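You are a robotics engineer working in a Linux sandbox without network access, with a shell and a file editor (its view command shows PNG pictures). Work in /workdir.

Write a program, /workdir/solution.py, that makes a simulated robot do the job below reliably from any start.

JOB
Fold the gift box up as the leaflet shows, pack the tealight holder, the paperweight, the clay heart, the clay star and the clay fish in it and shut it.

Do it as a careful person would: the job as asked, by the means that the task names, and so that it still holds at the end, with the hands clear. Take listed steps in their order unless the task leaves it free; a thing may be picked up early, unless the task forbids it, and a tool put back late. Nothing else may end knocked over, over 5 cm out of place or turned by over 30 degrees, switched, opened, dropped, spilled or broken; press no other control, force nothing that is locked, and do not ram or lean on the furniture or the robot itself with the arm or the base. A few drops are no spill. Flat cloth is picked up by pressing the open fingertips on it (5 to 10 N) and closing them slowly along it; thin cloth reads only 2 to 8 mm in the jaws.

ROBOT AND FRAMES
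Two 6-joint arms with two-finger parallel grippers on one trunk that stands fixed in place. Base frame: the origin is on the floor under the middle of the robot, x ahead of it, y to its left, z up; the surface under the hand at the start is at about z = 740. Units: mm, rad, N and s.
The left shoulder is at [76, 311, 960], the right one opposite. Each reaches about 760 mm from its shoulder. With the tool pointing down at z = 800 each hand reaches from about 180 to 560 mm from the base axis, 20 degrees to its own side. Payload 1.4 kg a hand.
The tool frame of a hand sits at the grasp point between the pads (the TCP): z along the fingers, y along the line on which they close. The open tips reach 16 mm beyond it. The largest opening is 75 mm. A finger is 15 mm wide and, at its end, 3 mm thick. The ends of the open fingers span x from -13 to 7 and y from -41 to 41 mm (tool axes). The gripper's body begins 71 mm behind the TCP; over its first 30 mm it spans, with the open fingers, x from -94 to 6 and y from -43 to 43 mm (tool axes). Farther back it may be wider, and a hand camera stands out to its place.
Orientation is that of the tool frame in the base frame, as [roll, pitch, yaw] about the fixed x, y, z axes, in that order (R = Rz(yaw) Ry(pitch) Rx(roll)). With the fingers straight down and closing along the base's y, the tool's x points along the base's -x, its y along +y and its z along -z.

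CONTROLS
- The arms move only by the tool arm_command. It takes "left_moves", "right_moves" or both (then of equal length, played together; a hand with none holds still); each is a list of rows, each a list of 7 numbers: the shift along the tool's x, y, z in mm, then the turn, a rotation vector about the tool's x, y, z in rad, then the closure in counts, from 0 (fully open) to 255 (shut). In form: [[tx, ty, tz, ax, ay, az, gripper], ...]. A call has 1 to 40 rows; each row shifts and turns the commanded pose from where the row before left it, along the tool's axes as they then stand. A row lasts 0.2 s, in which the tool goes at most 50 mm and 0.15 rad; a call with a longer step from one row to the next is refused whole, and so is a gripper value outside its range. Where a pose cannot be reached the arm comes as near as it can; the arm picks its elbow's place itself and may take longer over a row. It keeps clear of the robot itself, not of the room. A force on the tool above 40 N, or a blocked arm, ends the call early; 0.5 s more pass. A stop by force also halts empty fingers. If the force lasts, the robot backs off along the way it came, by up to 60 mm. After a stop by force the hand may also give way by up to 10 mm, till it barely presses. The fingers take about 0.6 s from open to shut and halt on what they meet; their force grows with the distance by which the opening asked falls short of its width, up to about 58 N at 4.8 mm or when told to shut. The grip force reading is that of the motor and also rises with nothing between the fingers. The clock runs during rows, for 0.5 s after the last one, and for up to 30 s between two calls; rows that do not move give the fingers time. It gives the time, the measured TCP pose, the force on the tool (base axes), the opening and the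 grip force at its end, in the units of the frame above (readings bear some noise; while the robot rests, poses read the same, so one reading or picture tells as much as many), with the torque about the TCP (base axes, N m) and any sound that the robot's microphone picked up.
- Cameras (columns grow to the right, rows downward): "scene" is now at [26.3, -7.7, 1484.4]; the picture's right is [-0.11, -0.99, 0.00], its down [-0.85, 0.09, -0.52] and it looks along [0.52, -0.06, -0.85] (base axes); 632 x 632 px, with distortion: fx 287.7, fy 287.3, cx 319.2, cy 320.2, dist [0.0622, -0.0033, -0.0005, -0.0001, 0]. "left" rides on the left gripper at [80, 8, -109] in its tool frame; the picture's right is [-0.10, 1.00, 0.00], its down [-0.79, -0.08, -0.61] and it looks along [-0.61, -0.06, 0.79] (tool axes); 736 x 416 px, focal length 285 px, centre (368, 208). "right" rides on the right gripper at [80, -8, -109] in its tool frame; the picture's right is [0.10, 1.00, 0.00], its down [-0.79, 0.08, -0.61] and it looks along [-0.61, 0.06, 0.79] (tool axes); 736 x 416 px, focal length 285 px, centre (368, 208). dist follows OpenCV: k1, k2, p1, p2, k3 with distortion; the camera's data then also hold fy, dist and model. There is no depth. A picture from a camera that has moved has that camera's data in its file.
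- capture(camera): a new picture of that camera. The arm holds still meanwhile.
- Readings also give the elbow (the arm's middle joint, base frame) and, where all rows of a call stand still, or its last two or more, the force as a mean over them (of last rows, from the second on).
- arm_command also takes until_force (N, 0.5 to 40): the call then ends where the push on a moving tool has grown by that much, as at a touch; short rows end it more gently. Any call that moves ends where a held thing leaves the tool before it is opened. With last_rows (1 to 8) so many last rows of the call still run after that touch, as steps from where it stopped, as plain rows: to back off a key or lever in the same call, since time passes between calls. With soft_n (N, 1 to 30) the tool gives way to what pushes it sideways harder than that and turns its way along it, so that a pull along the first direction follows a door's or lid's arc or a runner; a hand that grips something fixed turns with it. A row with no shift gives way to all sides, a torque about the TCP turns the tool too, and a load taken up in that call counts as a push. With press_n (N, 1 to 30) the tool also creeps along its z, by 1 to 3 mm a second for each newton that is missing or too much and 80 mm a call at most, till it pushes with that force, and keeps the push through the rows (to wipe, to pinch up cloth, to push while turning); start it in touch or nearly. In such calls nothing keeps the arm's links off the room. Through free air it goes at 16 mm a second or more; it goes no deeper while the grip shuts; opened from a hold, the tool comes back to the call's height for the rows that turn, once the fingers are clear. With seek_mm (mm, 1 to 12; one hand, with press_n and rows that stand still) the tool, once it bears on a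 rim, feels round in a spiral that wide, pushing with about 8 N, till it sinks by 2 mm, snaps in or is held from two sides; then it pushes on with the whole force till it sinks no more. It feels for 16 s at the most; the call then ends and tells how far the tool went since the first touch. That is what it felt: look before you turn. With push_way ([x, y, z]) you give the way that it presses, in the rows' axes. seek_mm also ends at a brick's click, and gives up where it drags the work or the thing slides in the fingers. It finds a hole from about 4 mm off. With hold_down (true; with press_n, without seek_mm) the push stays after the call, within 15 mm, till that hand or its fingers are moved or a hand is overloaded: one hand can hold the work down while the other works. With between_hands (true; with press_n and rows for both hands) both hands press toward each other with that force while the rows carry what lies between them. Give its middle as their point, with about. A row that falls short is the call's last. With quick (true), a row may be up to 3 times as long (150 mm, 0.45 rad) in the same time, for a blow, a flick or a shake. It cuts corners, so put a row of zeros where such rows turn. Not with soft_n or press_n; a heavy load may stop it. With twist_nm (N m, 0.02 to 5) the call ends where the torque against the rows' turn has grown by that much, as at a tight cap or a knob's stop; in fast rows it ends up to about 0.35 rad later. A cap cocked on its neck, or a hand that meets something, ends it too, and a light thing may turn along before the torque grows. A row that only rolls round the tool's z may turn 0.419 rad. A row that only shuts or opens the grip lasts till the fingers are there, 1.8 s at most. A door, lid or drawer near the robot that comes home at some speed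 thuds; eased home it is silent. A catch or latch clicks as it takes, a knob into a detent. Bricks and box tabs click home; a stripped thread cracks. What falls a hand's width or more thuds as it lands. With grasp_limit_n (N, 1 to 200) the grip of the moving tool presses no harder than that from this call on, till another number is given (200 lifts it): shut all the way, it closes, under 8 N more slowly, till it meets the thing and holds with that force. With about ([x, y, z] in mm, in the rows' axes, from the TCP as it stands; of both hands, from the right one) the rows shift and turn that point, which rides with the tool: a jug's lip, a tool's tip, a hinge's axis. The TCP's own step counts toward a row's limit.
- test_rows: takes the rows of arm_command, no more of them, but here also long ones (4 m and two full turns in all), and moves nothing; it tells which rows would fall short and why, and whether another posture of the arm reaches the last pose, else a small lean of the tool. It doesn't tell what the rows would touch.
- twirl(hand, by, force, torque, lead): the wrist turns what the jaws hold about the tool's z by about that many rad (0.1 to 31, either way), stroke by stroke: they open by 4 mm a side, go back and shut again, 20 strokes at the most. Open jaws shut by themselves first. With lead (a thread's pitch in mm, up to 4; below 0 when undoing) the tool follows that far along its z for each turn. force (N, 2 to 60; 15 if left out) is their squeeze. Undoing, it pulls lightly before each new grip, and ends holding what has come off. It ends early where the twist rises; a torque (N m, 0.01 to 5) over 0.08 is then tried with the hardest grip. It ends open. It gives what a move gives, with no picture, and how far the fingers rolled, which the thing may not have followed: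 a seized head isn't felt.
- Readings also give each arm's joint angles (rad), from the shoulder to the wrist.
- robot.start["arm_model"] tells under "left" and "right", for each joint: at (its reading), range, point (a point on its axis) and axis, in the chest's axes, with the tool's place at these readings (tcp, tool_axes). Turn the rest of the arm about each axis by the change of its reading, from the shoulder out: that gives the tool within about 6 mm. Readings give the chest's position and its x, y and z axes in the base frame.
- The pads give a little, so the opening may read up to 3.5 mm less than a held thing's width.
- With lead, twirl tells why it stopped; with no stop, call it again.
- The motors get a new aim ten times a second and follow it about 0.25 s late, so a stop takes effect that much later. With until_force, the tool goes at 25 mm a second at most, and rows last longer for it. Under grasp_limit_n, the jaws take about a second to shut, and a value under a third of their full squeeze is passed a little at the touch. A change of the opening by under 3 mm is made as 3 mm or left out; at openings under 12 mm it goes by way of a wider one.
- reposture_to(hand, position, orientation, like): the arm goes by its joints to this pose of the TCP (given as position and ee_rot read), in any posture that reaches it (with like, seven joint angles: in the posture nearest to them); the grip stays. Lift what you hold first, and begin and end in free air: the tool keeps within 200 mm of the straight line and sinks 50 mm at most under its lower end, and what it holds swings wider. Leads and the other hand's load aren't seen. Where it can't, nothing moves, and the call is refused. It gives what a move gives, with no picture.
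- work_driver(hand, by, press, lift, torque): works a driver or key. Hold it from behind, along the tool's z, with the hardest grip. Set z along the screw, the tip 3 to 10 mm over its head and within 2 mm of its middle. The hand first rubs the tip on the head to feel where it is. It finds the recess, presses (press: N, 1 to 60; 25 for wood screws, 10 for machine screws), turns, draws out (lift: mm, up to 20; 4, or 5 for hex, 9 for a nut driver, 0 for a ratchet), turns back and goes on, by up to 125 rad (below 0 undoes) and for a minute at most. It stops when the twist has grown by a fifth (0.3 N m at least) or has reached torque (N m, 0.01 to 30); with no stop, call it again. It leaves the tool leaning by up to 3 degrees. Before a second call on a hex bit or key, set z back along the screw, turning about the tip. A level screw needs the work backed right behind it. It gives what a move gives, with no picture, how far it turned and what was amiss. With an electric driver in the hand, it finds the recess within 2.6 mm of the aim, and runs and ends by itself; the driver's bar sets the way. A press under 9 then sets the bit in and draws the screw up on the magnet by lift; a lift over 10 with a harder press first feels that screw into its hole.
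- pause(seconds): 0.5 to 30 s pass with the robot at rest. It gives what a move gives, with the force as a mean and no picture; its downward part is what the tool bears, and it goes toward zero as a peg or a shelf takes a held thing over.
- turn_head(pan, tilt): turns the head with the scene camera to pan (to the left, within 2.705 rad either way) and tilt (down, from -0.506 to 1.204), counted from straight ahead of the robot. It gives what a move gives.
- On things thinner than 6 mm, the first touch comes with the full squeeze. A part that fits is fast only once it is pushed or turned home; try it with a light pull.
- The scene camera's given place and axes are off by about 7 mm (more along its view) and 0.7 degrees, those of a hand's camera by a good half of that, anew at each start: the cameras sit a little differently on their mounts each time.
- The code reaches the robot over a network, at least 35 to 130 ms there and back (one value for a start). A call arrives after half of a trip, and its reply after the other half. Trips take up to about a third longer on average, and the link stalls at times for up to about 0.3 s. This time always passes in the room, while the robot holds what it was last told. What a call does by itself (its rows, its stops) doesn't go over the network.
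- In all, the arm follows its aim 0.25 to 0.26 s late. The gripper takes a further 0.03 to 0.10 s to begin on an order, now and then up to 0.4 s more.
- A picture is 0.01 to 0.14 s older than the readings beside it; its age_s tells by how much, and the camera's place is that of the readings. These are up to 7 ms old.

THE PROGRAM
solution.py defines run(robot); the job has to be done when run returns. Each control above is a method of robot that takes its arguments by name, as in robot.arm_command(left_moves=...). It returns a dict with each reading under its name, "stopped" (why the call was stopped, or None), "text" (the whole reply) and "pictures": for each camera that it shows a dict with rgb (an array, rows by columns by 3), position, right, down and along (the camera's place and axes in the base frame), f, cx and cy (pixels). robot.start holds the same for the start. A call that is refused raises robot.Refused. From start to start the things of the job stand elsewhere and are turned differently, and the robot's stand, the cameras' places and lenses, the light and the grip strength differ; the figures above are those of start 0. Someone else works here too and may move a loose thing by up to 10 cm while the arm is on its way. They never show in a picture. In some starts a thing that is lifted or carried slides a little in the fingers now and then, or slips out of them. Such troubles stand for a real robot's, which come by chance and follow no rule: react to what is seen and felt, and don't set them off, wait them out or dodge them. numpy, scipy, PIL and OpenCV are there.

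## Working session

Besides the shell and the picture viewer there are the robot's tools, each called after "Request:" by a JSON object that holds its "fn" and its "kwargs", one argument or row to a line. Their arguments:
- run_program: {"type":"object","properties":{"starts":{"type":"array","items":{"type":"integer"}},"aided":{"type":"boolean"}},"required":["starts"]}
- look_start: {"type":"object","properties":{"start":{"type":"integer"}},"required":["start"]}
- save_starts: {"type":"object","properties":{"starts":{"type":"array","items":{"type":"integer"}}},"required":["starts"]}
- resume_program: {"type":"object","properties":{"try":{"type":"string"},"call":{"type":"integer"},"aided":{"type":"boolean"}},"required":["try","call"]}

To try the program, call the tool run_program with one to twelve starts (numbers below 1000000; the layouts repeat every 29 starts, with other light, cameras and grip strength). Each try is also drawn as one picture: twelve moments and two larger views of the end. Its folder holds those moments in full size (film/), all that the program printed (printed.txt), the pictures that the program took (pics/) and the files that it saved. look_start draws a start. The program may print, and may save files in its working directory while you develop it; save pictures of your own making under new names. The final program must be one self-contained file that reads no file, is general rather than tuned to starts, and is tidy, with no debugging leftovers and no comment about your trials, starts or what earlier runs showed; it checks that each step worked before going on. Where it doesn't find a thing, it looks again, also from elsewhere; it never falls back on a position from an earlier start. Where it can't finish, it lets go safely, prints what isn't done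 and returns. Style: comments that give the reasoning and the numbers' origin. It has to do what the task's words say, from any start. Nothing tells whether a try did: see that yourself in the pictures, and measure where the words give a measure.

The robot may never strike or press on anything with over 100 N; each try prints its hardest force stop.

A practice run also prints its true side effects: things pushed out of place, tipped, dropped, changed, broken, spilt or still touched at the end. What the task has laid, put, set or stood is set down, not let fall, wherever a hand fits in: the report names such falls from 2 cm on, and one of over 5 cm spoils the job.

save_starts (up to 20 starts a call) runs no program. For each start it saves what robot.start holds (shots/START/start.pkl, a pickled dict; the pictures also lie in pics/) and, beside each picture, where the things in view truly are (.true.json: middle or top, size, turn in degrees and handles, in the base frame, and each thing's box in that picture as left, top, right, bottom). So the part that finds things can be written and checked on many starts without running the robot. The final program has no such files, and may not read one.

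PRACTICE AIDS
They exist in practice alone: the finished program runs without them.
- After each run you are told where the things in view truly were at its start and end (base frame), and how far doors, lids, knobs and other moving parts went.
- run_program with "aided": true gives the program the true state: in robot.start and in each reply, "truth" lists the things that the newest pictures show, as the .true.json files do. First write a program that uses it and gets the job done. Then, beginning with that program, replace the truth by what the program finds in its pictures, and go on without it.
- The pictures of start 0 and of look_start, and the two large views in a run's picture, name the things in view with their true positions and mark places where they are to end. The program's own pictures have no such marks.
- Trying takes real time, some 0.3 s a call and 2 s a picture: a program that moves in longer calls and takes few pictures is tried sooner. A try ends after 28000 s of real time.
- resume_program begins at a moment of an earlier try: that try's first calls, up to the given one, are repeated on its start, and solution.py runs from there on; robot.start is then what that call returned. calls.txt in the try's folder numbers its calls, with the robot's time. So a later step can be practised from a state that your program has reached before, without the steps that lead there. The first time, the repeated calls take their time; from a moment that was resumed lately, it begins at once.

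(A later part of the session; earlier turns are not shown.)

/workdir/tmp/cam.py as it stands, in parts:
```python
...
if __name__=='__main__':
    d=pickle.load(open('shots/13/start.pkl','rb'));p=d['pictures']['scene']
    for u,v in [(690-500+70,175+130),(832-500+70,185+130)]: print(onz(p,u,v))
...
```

Request:
{"fn": "run_program", "kwargs": {
  "starts": [13],
  "aided": true
}}

```text
start 13: the program ran to its end; ended at 23 s after 38 calls; force stops 0; side effects: none; picture: runs/004_start13/film.png
truly, at the start (base frame, mm): gift box middle [384.0, 80.0, 741.0], turned 170.0 degrees; tealight holder middle [602.0, -288.0, 749.0], turned 70.0 degrees; gift box inside top [384.0, 78.0, 743.0], turned 170.0 degrees; paperweight middle [423.0, -362.0, 749.0], turned -6.0 degrees; clay heart middle [352.0, 389.0, 748.0], turned -162.0 degrees; clay star middle [285.0, 273.0, 748.0], turned -25.0 degrees; clay fish middle [533.0, 423.0, 748.0], turned -123.0 degrees; gift box right front ear middle [283.0, 211.0, 741.0], turned to -0.0 degrees (shut 90.0, open 0.0); gift box front wall middle [403.0, 190.0, 741.0], turned to -0.0 degrees (shut 90.0, open 0.0); gift box wall top middle [408.0, 219.0, 741.0], turned to -0.0 degrees (shut 90.0, open 0.0); gift box inner wall middle [413.0, 247.0, 741.0], turned to -0.0 degrees (shut 90.0, open 0.0); gift box right side middle [264.0, 101.0, 741.0], turned to 0.0 degrees (shut 90.0, open 0.0); gift box lid flap middle [329.0, -237.0, 741.0], turned to 0.0 degrees (shut 90.0, open 0.0); gift box left front ear middle [523.0, 170.0, 741.0], turned to -0.0 degrees (shut 90.0, open 0.0); gift box left side middle [504.0, 59.0, 741.0], turned to 0.0 degrees (shut 90.0, open 0.0); gift box right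 back ear middle [245.0, -10.0, 741.0], turned to 0.0 degrees (shut 90.0, open 0.0)
truly, at the end (base frame, mm): gift box middle [384.0, 80.0, 741.0], turned 170.0 degrees; tealight holder middle [602.0, -288.0, 749.0], turned 70.0 degrees; gift box inside top [384.0, 78.0, 743.0], turned 170.0 degrees; paperweight middle [423.0, -362.0, 749.0], turned -6.0 degrees; clay heart middle [352.0, 389.0, 748.0], turned -162.0 degrees; clay star middle [285.0, 273.0, 748.0], turned -25.0 degrees; gift box left side middle [504.0, 59.0, 741.0], turned to 0.0 degrees (shut 90.0, open 0.0); gift box left back ear middle [485.0, -51.0, 741.0], turned to 0.0 degrees (shut 90.0, open 0.0); gift box back wall middle [365.0, -31.0, 741.0], turned to -0.0 degrees (shut 90.0, open 0.0); gift box left front ear middle [523.0, 170.0, 741.0], turned to -0.0 degrees (shut 90.0, open 0.0); leaflet middle [722.0, -11.0, 873.0], turned -94.0 degrees; gift box front wall middle [403.0, 190.0, 741.0], turned to -0.0 degrees (shut 90.0, open 0.0); gift box left lid wing middle [456.0, -159.0, 741.0], turned to 0.0 degrees (shut 90.0, open 0.0); gift box wall top middle [408.0, 219.0, 741.0], turned to -0.0 degrees (shut 90.0, open 0.0); gift box lid middle [346.0, -136.0, 741.0], turned to 0.0 degrees (shut 90.0, open 0.0); gift box lid flap middle [329.0, -237.0, 741.0], turned to 0.0 degrees (shut 90.0, open 0.0)
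truly, parts that move: gift box right front ear turns from 90 (shut) to 0 (open) degrees: -0 at the start, -0 to -0 on the way, -0 at the end; gift box front wall turns from 90 (shut) to 0 (open) degrees: -0 at the start, -0 to -0 on the way, -0 at the end; gift box wall top turns from 90 (shut) to 0 (open) degrees: -0 at the start, -0 to -0 on the way, -0 at the end; gift box inner wall turns from 90 (shut) to 0 (open) degrees: -0 at the start, -0 to -0 on the way, -0 at the end; gift box right side turns from 90 (shut) to 0 (open) degrees: 0 at the start, 0 to 0 on the way, 0 at the end; gift box lid flap turns from 90 (shut) to 0 (open) degrees: 0 at the start, 0 to 0 on the way, 0 at the end; gift box left front ear turns from 90 (shut) to 0 (open) degrees: -0 at the start, -0 to -0 on the way, -0 at the end; gift box left side turns from 90 (shut) to 0 (open) degrees: 0 at the start, 0 to 0 on the way, 0 at the end
ot: [3.129, 1.143, 3.129]
left_ft_force: [7.3, -6.4, -0.9]
left_wrist_torque: [0.11, 0.13, -0.02]
left_finger_gap: 75.0
left_finger_force: 0.1
left_joint angles: [0.74, 1.0, 0.0, 1.208, -0.084, 2.232, 0.356]
left_elbow: [239.1, 137.0, 1103.0]
right_position: [289.5, -421.1, 974.8]
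right_ee_rot: [-3.128, 0.002, 3.136]
right_ft_force: [0.7, 0.6, -0.1]
right_wrist_torque: [-0.01, 0.02, 0.06]
right_finger_gap: 75.0
right_finger_force: 0.1
right_joint angles: [-0.412, 0.096, 0.0, 1.745, 1.293, 1.583, -0.405]
right_elbow: [101.9, -318.0, 1222.9]
left joints allow a turn about the tool's z of: [2.443, -1.571]
chest position: [0.1, 0.0, 959.8]
chest axes: [[1.0, 0.0, 0.0], [0.0, 1.0, 0.0], [0.0, 0.0, 1.0]]
head pan, tilt: [0.065, 0.934] []
every row is in reach
want [600. -90. 970.] [3.14159265 1.15       3.14159265]
time: 20.8
left_position: [580.5, -62.8, 963.1]
left_ee_rot: [3.124, 1.142, 3.122]
left_ft_force: [-0.1, 2.0, -2.7]
left_wrist_torque: [-0.07, -0.09, -0.05]
left_finger_gap: 75.0
left_finger_force: 0.0
left_joint angles: [0.754, 0.845, 0.0, 1.061, 0.227, 2.243, 0.365]
left_elbow: [218.2, 151.0, 1134.8]
right_position: [289.5, -421.1, 974.8]
right_ee_rot: [-3.128, 0.002, 3.136]
right_ft_force: [0.2, 0.9, 0.3]
right_wrist_torque: [0.01, 0.02, 0.01]
right_finger_gap: 75.0
right_finger_force: 0.0
right_joint angles: [-0.412, 0.096, 0.0, 1.745, 1.293, 1.583, -0.405]
right_elbow: [101.9, -318.0, 1222.9]
left joints allow a turn about the tool's z of: [2.443, -1.571]
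chest position: [0.1, 0.0, 959.8]
chest axes: [[1.0, 0.0, 0.0], [0.0, 1.0, 0.0], [0.0, 0.0, 1.0]]
head pan, tilt: [0.065, 0.934] []
every row is in reach
want [500.   0. 950.] [3.14159265 1.15       3.14159265]
time: 22.4
left_position: [482.1, 25.9, 947.3]
left_ee_rot: [3.129, 1.145, 3.127]
left_ft_force: [3.3, -4.0, 0.4]
left_wrist_torque: [0.03, 0.1, -0.03]
left_finger_gap: 75.0
left_finger_force: 0.0
left_joint angles: [0.759, 0.349, 0.0, 1.925, -0.143, 2.248, 0.368]
left_elbow: [140.1, 223.9, 1208.1]
right_position: [289.6, -421.1, 974.8]
right_ee_rot: [-3.128, 0.002, 3.136]
right_ft_force: [0.2, -0.4, 0.0]
right_wrist_torque: [0.03, -0.01, 0.01]
right_finger_gap: 75.0
right_finger_force: 0.0
right_joint angles: [-0.412, 0.096, 0.0, 1.745, 1.293, 1.583, -0.405]
right_elbow: [101.9, -318.0, 1222.9]
left joints allow a turn about the tool's z of: [2.443, -1.571]
chest position: [0.1, 0.0, 959.8]
chest axes: [[1.0, 0.0, 0.0], [0.0, 1.0, 0.0], [0.0, 0.0, 1.0]]
head pan, tilt: [0.065, 0.934] []
```

```bash
cd /workdir; ls runs/004_start13 runs/004_start13/*/; cat runs/004_start13/calls.txt | head -50; grep -E "^want|^left_position|^left_ee|reach|short" runs/004_start13/printed.txt
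```

```text
runs/004_start13:
calls.txt
film
film.png
pics
printed.txt
solution.py

runs/004_start13/film/:
00_0s.png
01_0s.png
02_6s.png
03_6s.png
04_12s.png
05_12s.png
06_18s.png
07_18s.png
08_23s.png
09_23s.png
10_23s.png
11_23s.png

runs/004_start13/pics/:
000_left.json
000_left.png
000_right.json
000_right.png
000_scene.json
000_scene.png
005_left.json
005_left.png
009_left.json
009_left.png
014_left.json
014_left.png
017_left.json
017_left.png
023_left.json
023_left.png
026_left.json
026_left.png
032_left.json
032_left.png
035_left.json
035_left.png
040_left.json
040_left.png
041_scene.json
041_scene.png
1 0.1 s test_rows
2 2.6 s arm_command
3 2.6 s test_rows
4 4.2 s arm_command
5 4.3 s capture
6 4.3 s test_rows
7 5.9 s arm_command
8 5.9 s capture
9 6.0 s test_rows
10 7.3 s arm_command
11 7.4 s test_rows
12 8.8 s arm_command
13 8.9 s capture
14 8.9 s test_rows
15 10.5 s arm_command
16 10.5 s capture
17 10.6 s test_rows
18 11.9 s arm_command
19 12.0 s test_rows
20 13.3 s arm_command
21 13.4 s capture
22 13.4 s test_rows
23 15.0 s arm_command
24 15.0 s capture
25 15.1 s test_rows
26 16.4 s arm_command
27 16.5 s test_rows
28 17.6 s arm_command
29 17.7 s capture
30 17.8 s test_rows
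31 19.3 s arm_command
32 19.4 s capture
33 19.5 s test_rows
34 20.8 s arm_command
35 20.9 s test_rows
36 22.4 s arm_command
37 22.4 s capture
38 22.5 s capture
every row is in reach
want [520. 150. 950.] [3.14159265 1.15       3.14159265]
left_position: [520.3, 151.1, 952.2]
left_ee_rot: [-3.133, 1.15, -3.131]
every row is in reach
want [660. 150. 970.] [3.14159265 1.15       3.14159265]
left_position: [658.0, 149.6, 971.4]
left_ee_rot: [-3.136, 1.153, -3.133]
every row is in reach
want [610. 150. 860.] [3.14159265 1.15       3.14159265]
left_position: [610.3, 151.6, 862.0]
left_ee_rot: [3.138, 1.15, 3.136]
every row is in reach
want [600. 150. 970.] [3.14159265 1.15       3.14159265]
left_position: [600.1, 151.9, 963.3]
left_ee_rot: [3.128, 1.142, 3.127]
every row is in reach
want [660.  70. 970.] [3.14159265 1.15       3.14159265]
left_position: [659.1, 71.0, 972.3]
left_ee_rot: [3.141, 1.152, 3.14]
every row is in reach
want [610.  70. 860.] [3.14159265 1.15       3.14159265]
left_position: [611.8, 70.6, 864.4]
left_ee_rot: [-3.14, 1.155, 3.141]
every row is in reach
want [600.  70. 970.] [3.14159265 1.15       3.14159265]
left_position: [601.5, 71.8, 965.0]
left_ee_rot: [3.126, 1.142, 3.126]
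every row is in reach
want [660. -10. 970.] [3.14159265 1.15       3.14159265]
left_position: [661.5, -10.7, 970.6]
left_ee_rot: [-3.136, 1.154, -3.138]
every row is in reach
want [610. -10. 860.] [3.14159265 1.15       3.14159265]
left_position: [611.8, -10.4, 859.9]
left_ee_rot: [3.136, 1.149, 3.137]
every row is in reach
want [600. -10. 970.] [3.14159265 1.15       3.14159265]
left_position: [600.8, -8.8, 964.3]
left_ee_rot: [3.126, 1.143, 3.126]
left hand would fall short: row 3, 4 (row 3: the arm is stretched; short by 7.0 mm and 0.0 rad; no clear posture reaches the last pose from here; it does with the tool turned by [-0.157, -0.367, -0.332] rad about the base axes)
want [660. -90. 970.] [3.14159265 1.15       3.14159265]
left_position: [642.5, -63.4, 972.3]
left_ee_rot: [-3.128, 1.157, -3.131]
left hand out of reach, approached as far as the arm can: row 3 (row 3: the arm is stretched; short by 9.0 mm and 0.0 rad)
every row is in reach
want [610. -90. 860.] [3.14159265 1.15       3.14159265]
left_position: [590.4, -62.1, 857.5]
left_ee_rot: [3.129, 1.143, 3.129]
every row is in reach
want [600. -90. 970.] [3.14159265 1.15       3.14159265]
left_position: [580.5, -62.8, 963.1]
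left_ee_rot: [3.124, 1.142, 3.122]
every row is in reach
want [500.   0. 950.] [3.14159265 1.15       3.14159265]
left_position: [482.1, 25.9, 947.3]
left_ee_rot: [3.129, 1.145, 3.127]
```

View /workdir/runs/004_start13/film.png

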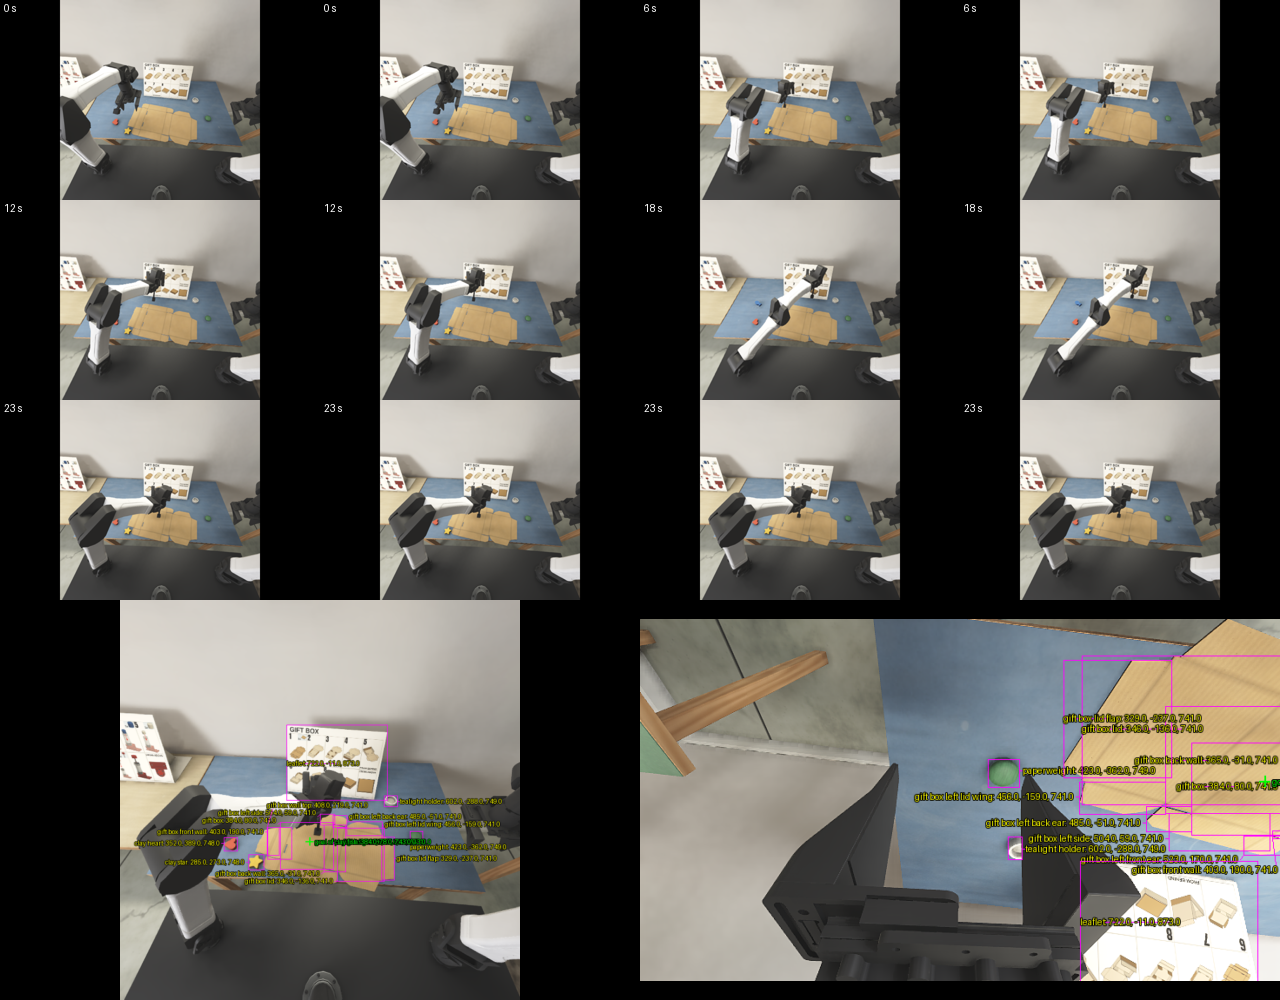

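```bash
cd /workdir; python3 - <<'E'
from PIL import Image
import numpy as np,glob
fs=sorted(glob.glob('runs/004_start13/pics/0*_left.png'))[1:]
ims=[np.array(Image.open(f).convert('RGB').rotate(180)) for f in fs]
Image.fromarray(np.vstack([np.hstack(ims[i:i+2]) for i in range(0,8,2)])).save('tmp/leaf.png')
E
```

```text
(no output)
```

View /workdir/tmp/leaf.png

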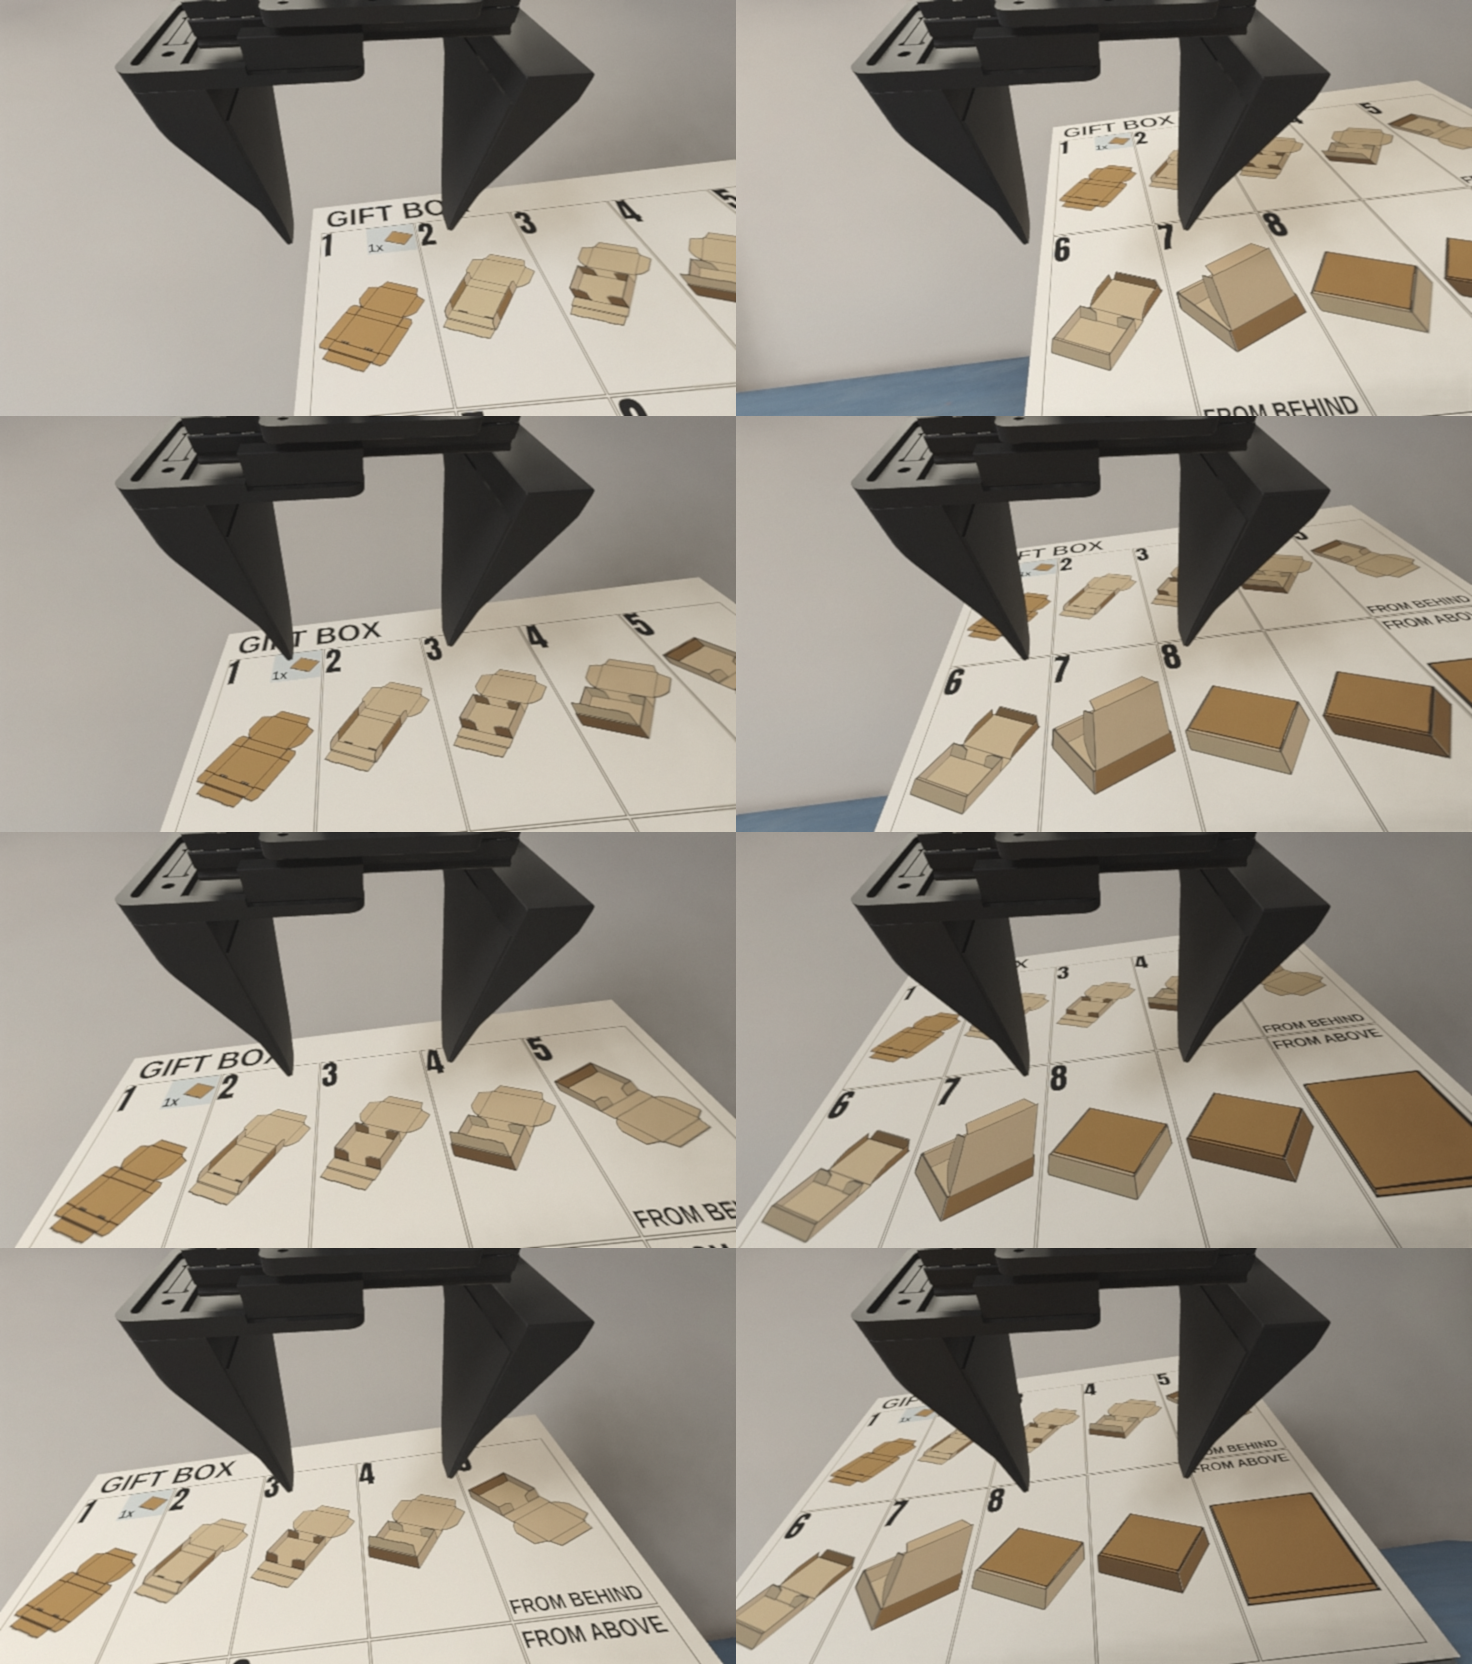

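```bash
cd /workdir; python3 - <<'E'
from PIL import Image
im=Image.open('tmp/leaf.png')
cr=[(310,240,550,390),(430,640,690,790),(530,1040,770,1190),(1030,230,1330,380),(1170,660,1470,810),(1200,1480,1440,1630)]
W=Image.new('RGB',(1600,1400))
for i,c in enumerate(cr):
    x=im.crop(c);x=x.resize((int(x.width*800/x.width),int(x.height*800/x.width)),Image.LANCZOS);W.paste(x,((i%2)*800,(i//2)*470))
W.save('tmp/leaf2.png')
E
python3 - <<'E'
import json,numpy as np
from collections import defaultdict
acc=defaultdict(lambda:defaultdict(list))
for s in range(29):
    th={}
    for c in ['scene','left','right']:
        for t in json.load(open(f'/workdir/shots/{s}/pics/000_{c}.true.json'))['things']: th[t['name']]=t
    b=th['gift box'];a=np.radians(b['yaw']+180)
    R=np.array([[np.cos(a),-np.sin(a),0],[np.sin(a),np.cos(a),0],[0,0,1]]);o=np.array(b['centre']);o[2]=740
    for k,t in th.items():
        if k.startswith('gift box'):
            for f in ['centre','pivot','top']:
                if f in t: acc[k][f].append(R.T@(np.array(t[f])-o))
            if 'handles' in t: acc[k]['h'].append(R.T@(np.array(t['handles'][0])-o))
            if 'axis' in t: acc[k]['axis'].append(R.T@np.array(t['axis']))
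            if 'shut_open' in t: acc[k]['so'].append(t['shut_open'])
        if k=='leaflet': print(s,t)
for k,v in acc.items(): print(k,{f:np.round(np.mean(x,0),1).tolist() for f,x in v.items()},len(list(v.values())[0]))
E
```

```text
gift box {'centre': [0.0, 0.0, 1.0]} 29
gift box inside {'top': [0.0, -1.8, 3.0]} 29
gift box right lid wing {'centre': [-112.2, -222.5, 1.0], 'pivot': [-92.3, -219.3, 1.0], 'h': [-127.4, -234.3, 1.0], 'axis': [0.0, 1.0, 0.0], 'so': [90.0, 0.0]} 21
gift box lid {'centre': [-0.2, -219.4, 1.0], 'pivot': [-0.1, -137.6, 1.0], 'axis': [-1.0, 0.0, 0.0], 'so': [90.0, 0.0]} 19
gift box right back ear {'centre': [-122.1, -111.8, 1.0], 'pivot': [-122.8, -83.3, 1.0], 'h': [-117.8, -133.7, 1.0], 'axis': [-1.0, -0.0, 0.0], 'so': [90.0, 0.0]} 25
gift box lid flap {'centre': [-0.3, -321.9, 1.0], 'pivot': [-0.3, -300.8, 1.0], 'h': [-0.3, -335.8, 1.0], 'axis': [-1.0, 0.0, 0.0], 'so': [90.0, 0.0]} 21
gift box back wall {'centre': [-0.0, -112.4, 1.0], 'pivot': [0.1, -86.7, 1.0], 'axis': [-1.0, -0.0, 0.0], 'so': [90.0, 0.0]} 21
gift box left lid wing {'centre': [111.3, -223.1, 1.0], 'pivot': [91.7, -219.8, 1.0], 'h': [126.4, -235.0, 1.0], 'axis': [-0.0, -1.0, 0.0], 'so': [90.0, 0.0]} 8
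gift box left back ear {'centre': [121.7, -112.2, 1.0], 'pivot': [122.4, -83.5, 1.0], 'h': [111.5, -134.2, 1.0], 'axis': [-1.0, 0.0, 0.0], 'so': [90.0, 0.0]} 7
gift box right side {'centre': [-122.3, -0.1, 1.0], 'pivot': [-96.5, -0.0, 1.0], 'axis': [-0.0, 1.0, 0.0], 'so': [90.0, 0.0]} 24
gift box left side {'centre': [122.0, 0.1, 1.0], 'pivot': [96.4, -0.0, 1.0], 'axis': [0.0, -1.0, 0.0], 'so': [90.0, 0.0]} 10
gift box right front ear {'centre': [-122.0, 112.6, 1.0], 'pivot': [-122.8, 83.1, 1.0], 'h': [-117.7, 135.2, 1.0], 'axis': [1.0, -0.0, 0.0], 'so': [90.0, 0.0]} 26
gift box front wall {'centre': [-0.1, 112.3, 1.0], 'pivot': [-0.2, 86.7, 1.0], 'axis': [1.0, 0.0, 0.0], 'so': [90.0, 0.0]} 21
gift box wall top {'centre': [-0.2, 141.1, 1.0], 'pivot': [-0.2, 137.7, 1.0], 'axis': [1.0, 0.0, 0.0], 'so': [90.0, 0.0]} 19
gift box inner wall {'centre': [-0.2, 169.6, 1.0], 'pivot': [0.0, 144.5, 1.0], 'h': [-0.2, 186.8, 1.0], 'axis': [1.0, 0.0, 0.0], 'so': [90.0, 0.0]} 19
gift box left front ear {'centre': [121.7, 112.7, 1.0], 'pivot': [122.6, 83.4, 1.0], 'h': [111.7, 135.4, 1.0], 'axis': [1.0, 0.0, 0.0], 'so': [90.0, 0.0]} 11
```

View /workdir/tmp/leaf2.png

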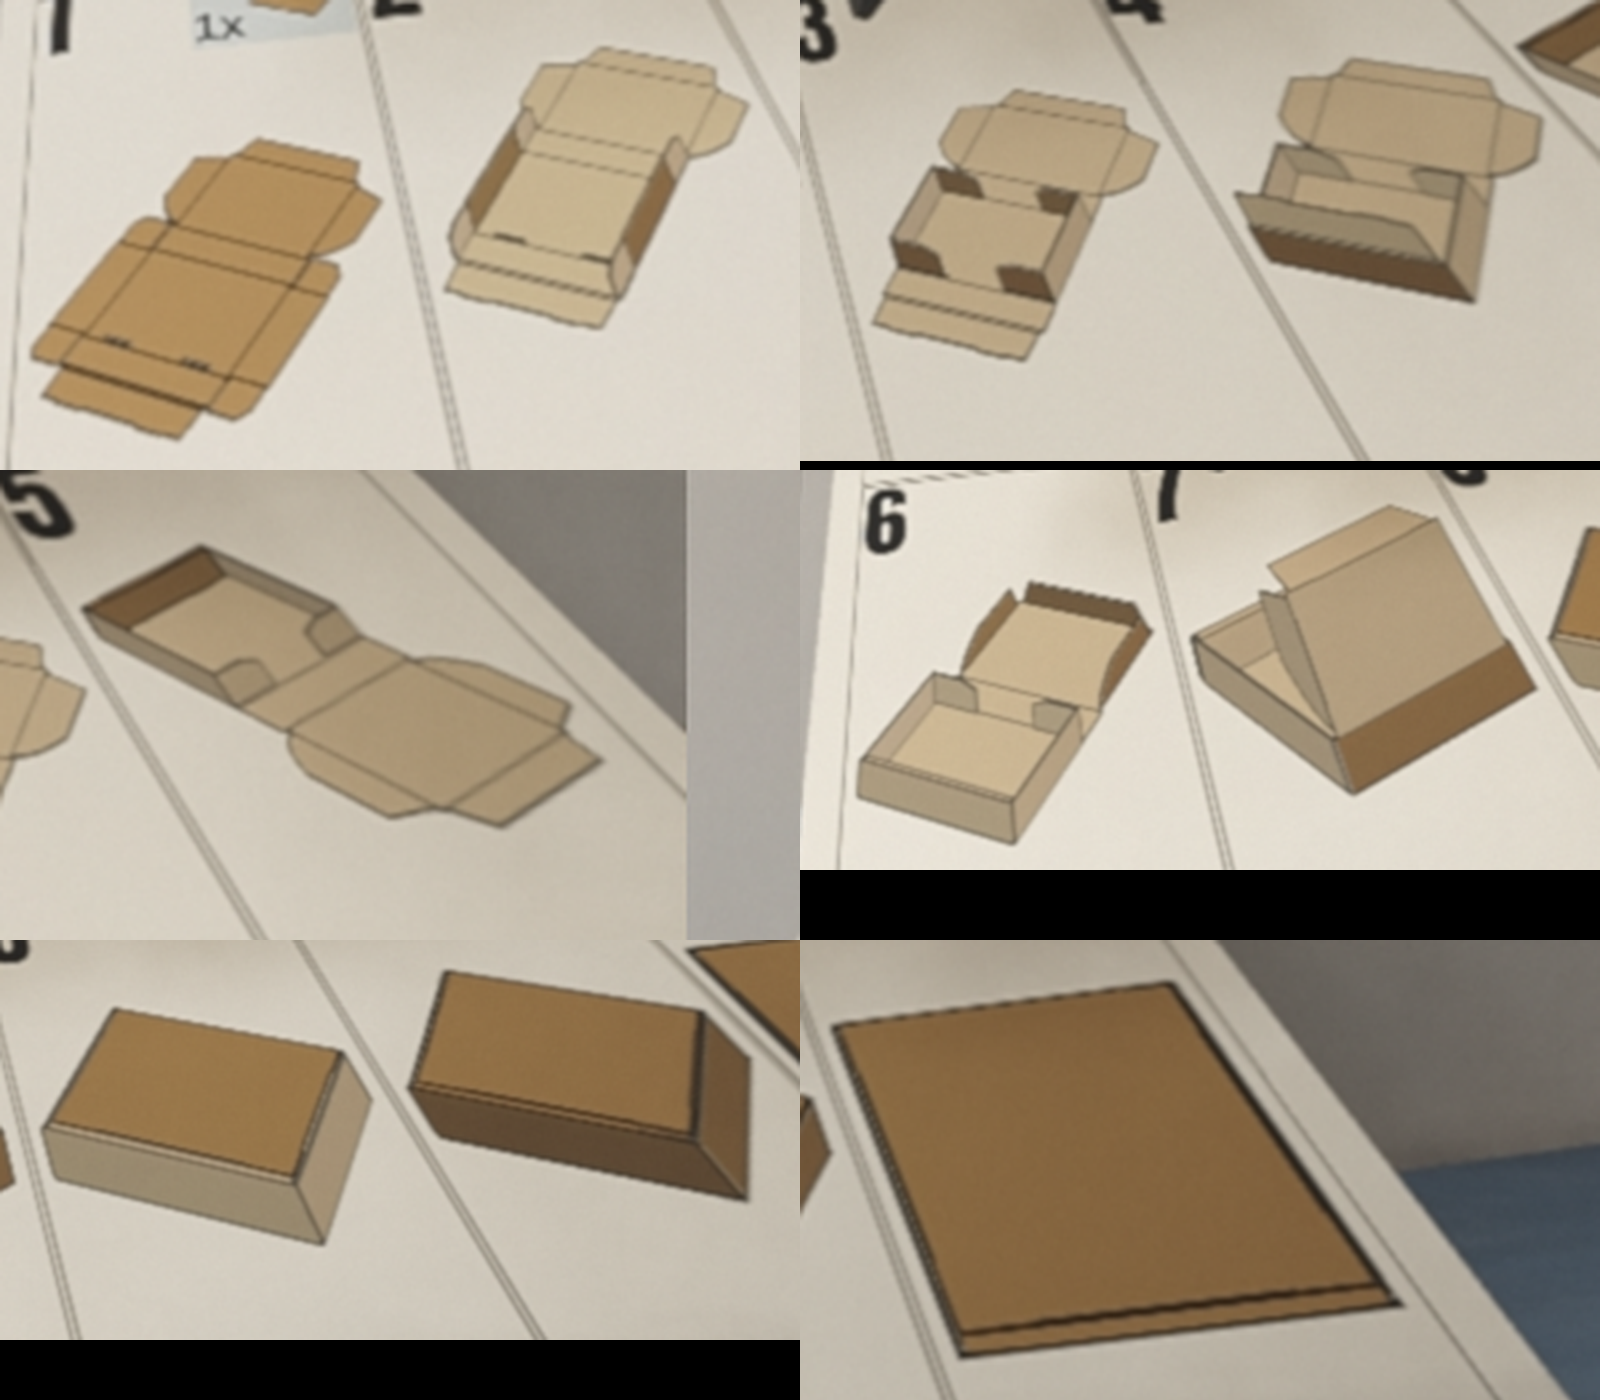

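```bash
cd /workdir; mkdir -p dev
cat > dev/base.py <<'E'
import numpy as np, cv2
from scipy.spatial.transform import Rotation as Rot
def rv(v): return Rot.from_rotvec(np.asarray(v,float)).as_matrix()
def T(R=np.eye(3),p=(0,0,0)):
    M=np.eye(4);M[:3,:3]=R;M[:3,3]=p;return M
def unit(v):
    v=np.asarray(v,float);return v/np.linalg.norm(v)
def tool(z,x):
    z=unit(z);x=np.array(x,float);x=unit(x-z*(x@z))
    return np.column_stack([x,np.cross(z,x),z])
def pose(r,h): return T(Rot.from_euler('xyz',r[h+'_ee_rot']).as_matrix(),r[h+'_position'])
class Kin:
    J=[0,1,3,4,5,6]
    def __init__(s,start,h):
        m=start['arm_model'][h];C=T(np.array(start['chest axes']).T,start['chest position'])
        s.at=np.array(m['at'])[s.J];s.lim=np.array(m['range'])[s.J]
        s.pt=np.array(m['point'])[s.J]@C[:3,:3].T+C[:3,3];s.ax=np.array([unit(a) for a in np.array(m['axis'])[s.J]])@C[:3,:3].T
        s.T0=C@T(Rot.from_matrix(np.array(m['tool_axes']).T).as_matrix(),m['tcp'])
    def fk(s,q,full=False):
        M=np.eye(4);pts=[];axs=[]
        Rs=Rot.from_rotvec(s.ax*(q-s.at)[:,None]).as_matrix()
        for p,a,R in zip(s.pt,s.ax,Rs):
            pts.append(M[:3,:3]@p+M[:3,3]);axs.append(M[:3,:3]@a);M=M@T(R,p-R@p)
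        M=M@s.T0
        return (M,np.array(pts),np.array(axs)) if full else M
    def ik(s,G,q=None):
        q=np.array([0,1,1.2,.5,1.57,0.]) if q is None else q.copy()
        for i in range(60):
            M,pts,axs=s.fk(q,True)
            e=np.r_[G[:3,3]-M[:3,3],200*Rot.from_matrix(G[:3,:3]@M[:3,:3].T).as_rotvec()]
            if np.linalg.norm(e)<.05: break
            J=np.vstack([np.cross(axs,M[:3,3]-pts).T,200*axs.T])
            d=np.linalg.solve(J.T@J+25*np.eye(6),J.T@e);d*=min(1,.4/np.abs(d).max())
            q=np.clip(q+d,s.lim[:,0],s.lim[:,1])
        return q,np.linalg.norm(e)
def rows(A,B,g,step=30,ang=0.12):
    w=Rot.from_matrix(A[:3,:3].T@B[:3,:3]).as_rotvec();d=B[:3,3]-A[:3,3]
    n=int(max(1,np.ceil(np.linalg.norm(d)/step),np.ceil(np.linalg.norm(w)/ang)))
    out=[];R=A[:3,:3]
    for i in range(n):
        out.append([*map(float,R.T@d/n),*map(float,w/n),g]);R=R@rv(w/n)
    return out
class Rig:
    def __init__(s,robot):
        s.robot=robot;s.r=robot.start;s.cmd={h:pose(s.r,h) for h in('left','right')};s.g={h:int(np.clip(255*(1-s.r[h+'_finger_gap']/75),0,255)) for h in s.cmd};s.log=[]
    def go(s,h,Gs,g=None,step=30,ang=.12,**kw):
        if g is not None: s.g[h]=g
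        if not isinstance(Gs,list): Gs=[Gs]
        rw=[]
        for G in Gs: rw+=rows(s.cmd[h],G,s.g[h],step,ang);s.cmd[h]=G
        for i in range(0,len(rw),40):
            s.r=s.robot.arm_command(**{h+'_moves':rw[i:i+40]},**kw)
            odd=[l for l in s.r['text'].split('\n') if not l.startswith(('time','left_','right_','chest','head','left joints','right joints'))]
            if odd or s.r['stopped']: print('  !!',h,s.r['stopped'],odd)
            if s.r['stopped'] or 'out of reach' in s.r['text']: s.cmd[h]=pose(s.r,h);break
        return s.r
    def snap(s,cam,tag=''):
        r=s.robot.capture(camera=cam);s.log.append((cam,tag,r));return r
    def save(s):
        import pickle;pickle.dump(s.log,open('log.pkl','wb'))
E
cat > dev/mk.sh <<'E'
#!/bin/bash
# usage: mk.sh file...   concatenates into solution.py
cd /workdir/dev; cat "$@" | grep -v '^from base\|^from vis' > ../solution.py
E
chmod +x dev/mk.sh
cat > dev/e2.py <<'E'
def run(robot):
    g=Rig(robot)
    def dn(tilt,az,roll=0):
        # tool leaning out by tilt toward azimuth az
        return rv([0,0,az])@rv([0,-tilt,0])@np.diag([-1,1,-1.])@rv([0,0,roll])
    g.go('right',T(dn(0,-.6),[300,-500,950]))
    g.go('left',T(dn(0,.6),[300,500,950]))
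    g.snap('scene')
    for p,t,az in [((330,200,880),0,0),((300,100,860),0,-.3),((400,230,820),.2,0),((300,220,800),0,0),((300,0,820),0,-.5),((430,80,820),.3,-.4)]:
        g.go('left',T(dn(t,az),p));g.snap('left')
    g.go('left',T(dn(0,.6),[300,500,950]))
    for p,t,az in [((330,-200,880),0,0),((300,-100,860),0,.3),((400,-150,820),.2,0),((300,-170,800),0,0),((300,0,820),0,.5),((430,-30,820),.3,.4)]:
        g.go('right',T(dn(t,az),p));g.snap('right')
    g.go('right',T(dn(0,0),[330,-200,950]))
    # gripper views
    g.go('left',T(dn(0,0),[400,110,900]))
    g.go('right',T(dn(.9,1.3),[390,-30,830]))
    for grip in (0,255):
        for az in (0,-.8,-1.57,-2.3) if grip==0 else (-2.3,-1.57,-.8,0,.8,1.4):
            g.go('left',T(dn(0,az),[420,130,830]),g=grip);g.snap('right');g.snap('scene')
    g.save()
E
dev/mk.sh base.py e2.py
```

```text
(no output)
```

Request:
{"fn": "run_program", "kwargs": {
  "starts": [18],
  "aided": true
}}

```text
start 18: the program ran to its end; ended at 61 s after 61 calls; force stops 0; side effects: none; picture: runs/005_start18/film.png
truly, at the start (base frame, mm): gift box middle [412.0, 99.0, 741.0], turned -178.0 degrees; tealight holder middle [312.0, -414.0, 749.0], turned 127.0 degrees; gift box inside top [412.0, 97.0, 743.0], turned -178.0 degrees; paperweight middle [535.0, -299.0, 749.0], turned -63.0 degrees; clay heart middle [388.0, 496.0, 748.0], turned 177.0 degrees; clay star middle [292.0, 346.0, 748.0], turned -171.0 degrees; clay fish middle [554.0, 331.0, 748.0], turned 111.0 degrees; gift box right lid wing middle [307.0, -127.0, 741.0], turned to 0.0 degrees (shut 90.0, open 0.0); gift box right back ear middle [294.0, -17.0, 741.0], turned to 0.0 degrees (shut 90.0, open 0.0); gift box lid middle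 [419.0, -121.0, 741.0], turned to 0.0 degrees (shut 90.0, open 0.0); gift box back wall middle [416.0, -14.0, 741.0], turned to -0.0 degrees (shut 90.0, open 0.0); gift box lid flap middle [422.0, -223.0, 741.0], turned to 0.0 degrees (shut 90.0, open 0.0); gift box right side middle [290.0, 95.0, 741.0], turned to 0.0 degrees (shut 90.0, open 0.0); gift box left lid wing middle [531.0, -120.0, 741.0], turned to 0.0 degrees (shut 90.0, open 0.0); gift box left back ear middle [538.0, -9.0, 741.0], turned to 0.0 degrees (shut 90.0, open 0.0); gift box left side middle [534.0, 102.0, 741.0], turned to 0.0 degrees (shut 90.0, open 0.0)
truly, at the end (base frame, mm): gift box middle [412.0, 99.0, 741.0], turned -178.0 degrees; tealight holder middle [312.0, -414.0, 749.0], turned 127.0 degrees; gift box inside top [412.0, 97.0, 743.0], turned -178.0 degrees; paperweight middle [535.0, -299.0, 749.0], turned -63.0 degrees; clay heart middle [388.0, 496.0, 748.0], turned 177.0 degrees; clay star middle [292.0, 346.0, 748.0], turned -171.0 degrees; clay fish middle [554.0, 331.0, 748.0], turned 111.0 degrees; gift box back wall middle [416.0, -14.0, 741.0], turned to -0.0 degrees (shut 90.0, open 0.0); gift box front wall middle [409.0, 211.0, 741.0], turned to -0.0 degrees (shut 90.0, open 0.0); gift box lid middle [419.0, -121.0, 741.0], turned to 0.0 degrees (shut 90.0, open 0.0); gift box wall top middle [408.0, 240.0, 741.0], turned to -0.0 degrees (shut 90.0, open 0.0); gift box right back ear middle [294.0, -17.0, 741.0], turned to 0.0 degrees (shut 90.0, open 0.0); gift box left side middle [534.0, 102.0, 741.0], turned to 0.0 degrees (shut 90.0, open 0.0); gift box right lid wing middle [307.0, -127.0, 741.0], turned to 0.0 degrees (shut 90.0, open 0.0); gift box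 inner wall middle [407.0, 268.0, 741.0], turned to -0.0 degrees (shut 90.0, open 0.0); gift box left front ear middle [531.0, 215.0, 741.0], turned to -0.0 degrees (shut 90.0, open 0.0)
truly, parts that move: gift box right lid wing turns from 90 (shut) to 0 (open) degrees: 0 at the start, 0 to 0 on the way, 0 at the end; gift box right back ear turns from 90 (shut) to 0 (open) degrees: 0 at the start, 0 to 0 on the way, 0 at the end; gift box lid turns from 90 (shut) to 0 (open) degrees: 0 at the start, 0 to 0 on the way, 0 at the end; gift box back wall turns from 90 (shut) to 0 (open) degrees: -0 at the start, -0 to -0 on the way, -0 at the end; gift box lid flap turns from 90 (shut) to 0 (open) degrees: 0 at the start, 0 to 0 on the way, 0 at the end; gift box right side turns from 90 (shut) to 0 (open) degrees: 0 at the start, 0 to 0 on the way, 0 at the end; gift box left lid wing turns from 90 (shut) to 0 (open) degrees: 0 at the start, 0 to 0 on the way, 0 at the end; gift box left back ear turns from 90 (shut) to 0 (open) degrees: 0 at the start, 0 to 0 on the way, 0 at the end
```

```bash
cd /workdir; cat runs/005_start18/printed.txt; ls runs/005_start18; cat > dev/mont.py <<'E'
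import sys,pickle,numpy as np,cv2
# mont.py run cols scale idx...
run=sys.argv[1];cols=int(sys.argv[2]);sc=float(sys.argv[3])
import glob
d=glob.glob(f'/workdir/runs/{run}*')[0]
L=pickle.load(open(d+'/log.pkl','rb'))
idx=[int(i) for i in sys.argv[4:]] or range(len(L))
ims=[]
for i in idx:
    c,tag,r=L[i];im=r['pictures'][c]['rgb']
    im=im[::-1,::-1] if c!='scene' else cv2.resize(im[200:430,110:517],(736,416),interpolation=cv2.INTER_CUBIC)
    im=cv2.resize(np.ascontiguousarray(im),None,fx=sc,fy=sc,interpolation=cv2.INTER_AREA if sc<1 else cv2.INTER_CUBIC)
    cv2.putText(im,f'{i} {c[0]} {tag}',(5,15),0,.5,(255,255,0),1);ims.append(im)
while len(ims)%cols: ims.append(ims[0]*0)
cv2.imwrite('/workdir/tmp/m.png',np.vstack([np.hstack(ims[i:i+cols]) for i in range(0,len(ims),cols)])[:,:,::-1])
E
python3 dev/mont.py 005 2 1 1 3 4 5 7 10
```

```text
calls.txt
film
film.png
log.pkl
pics
printed.txt
solution.py
```

View /workdir/tmp/m.png

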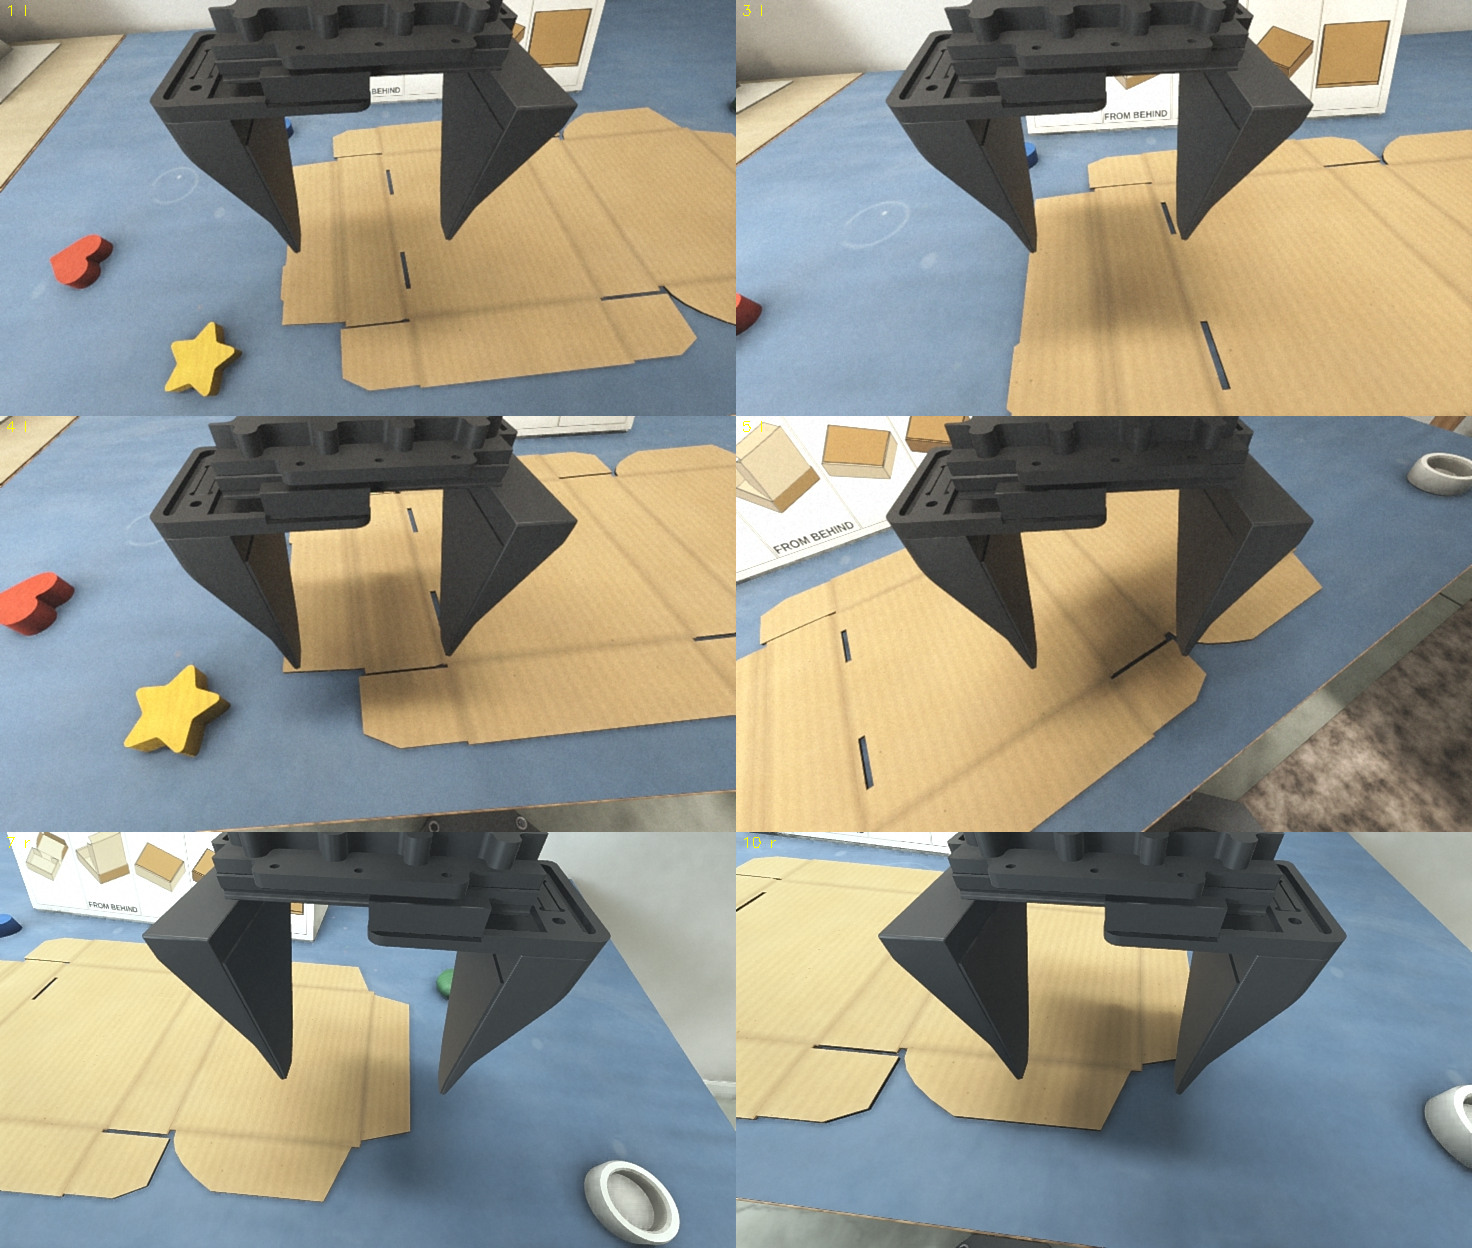

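```bash
cd /workdir; python3 dev/mont.py 005 2 1 13 17 21 23 27 31 
```

```text
(no output)
```

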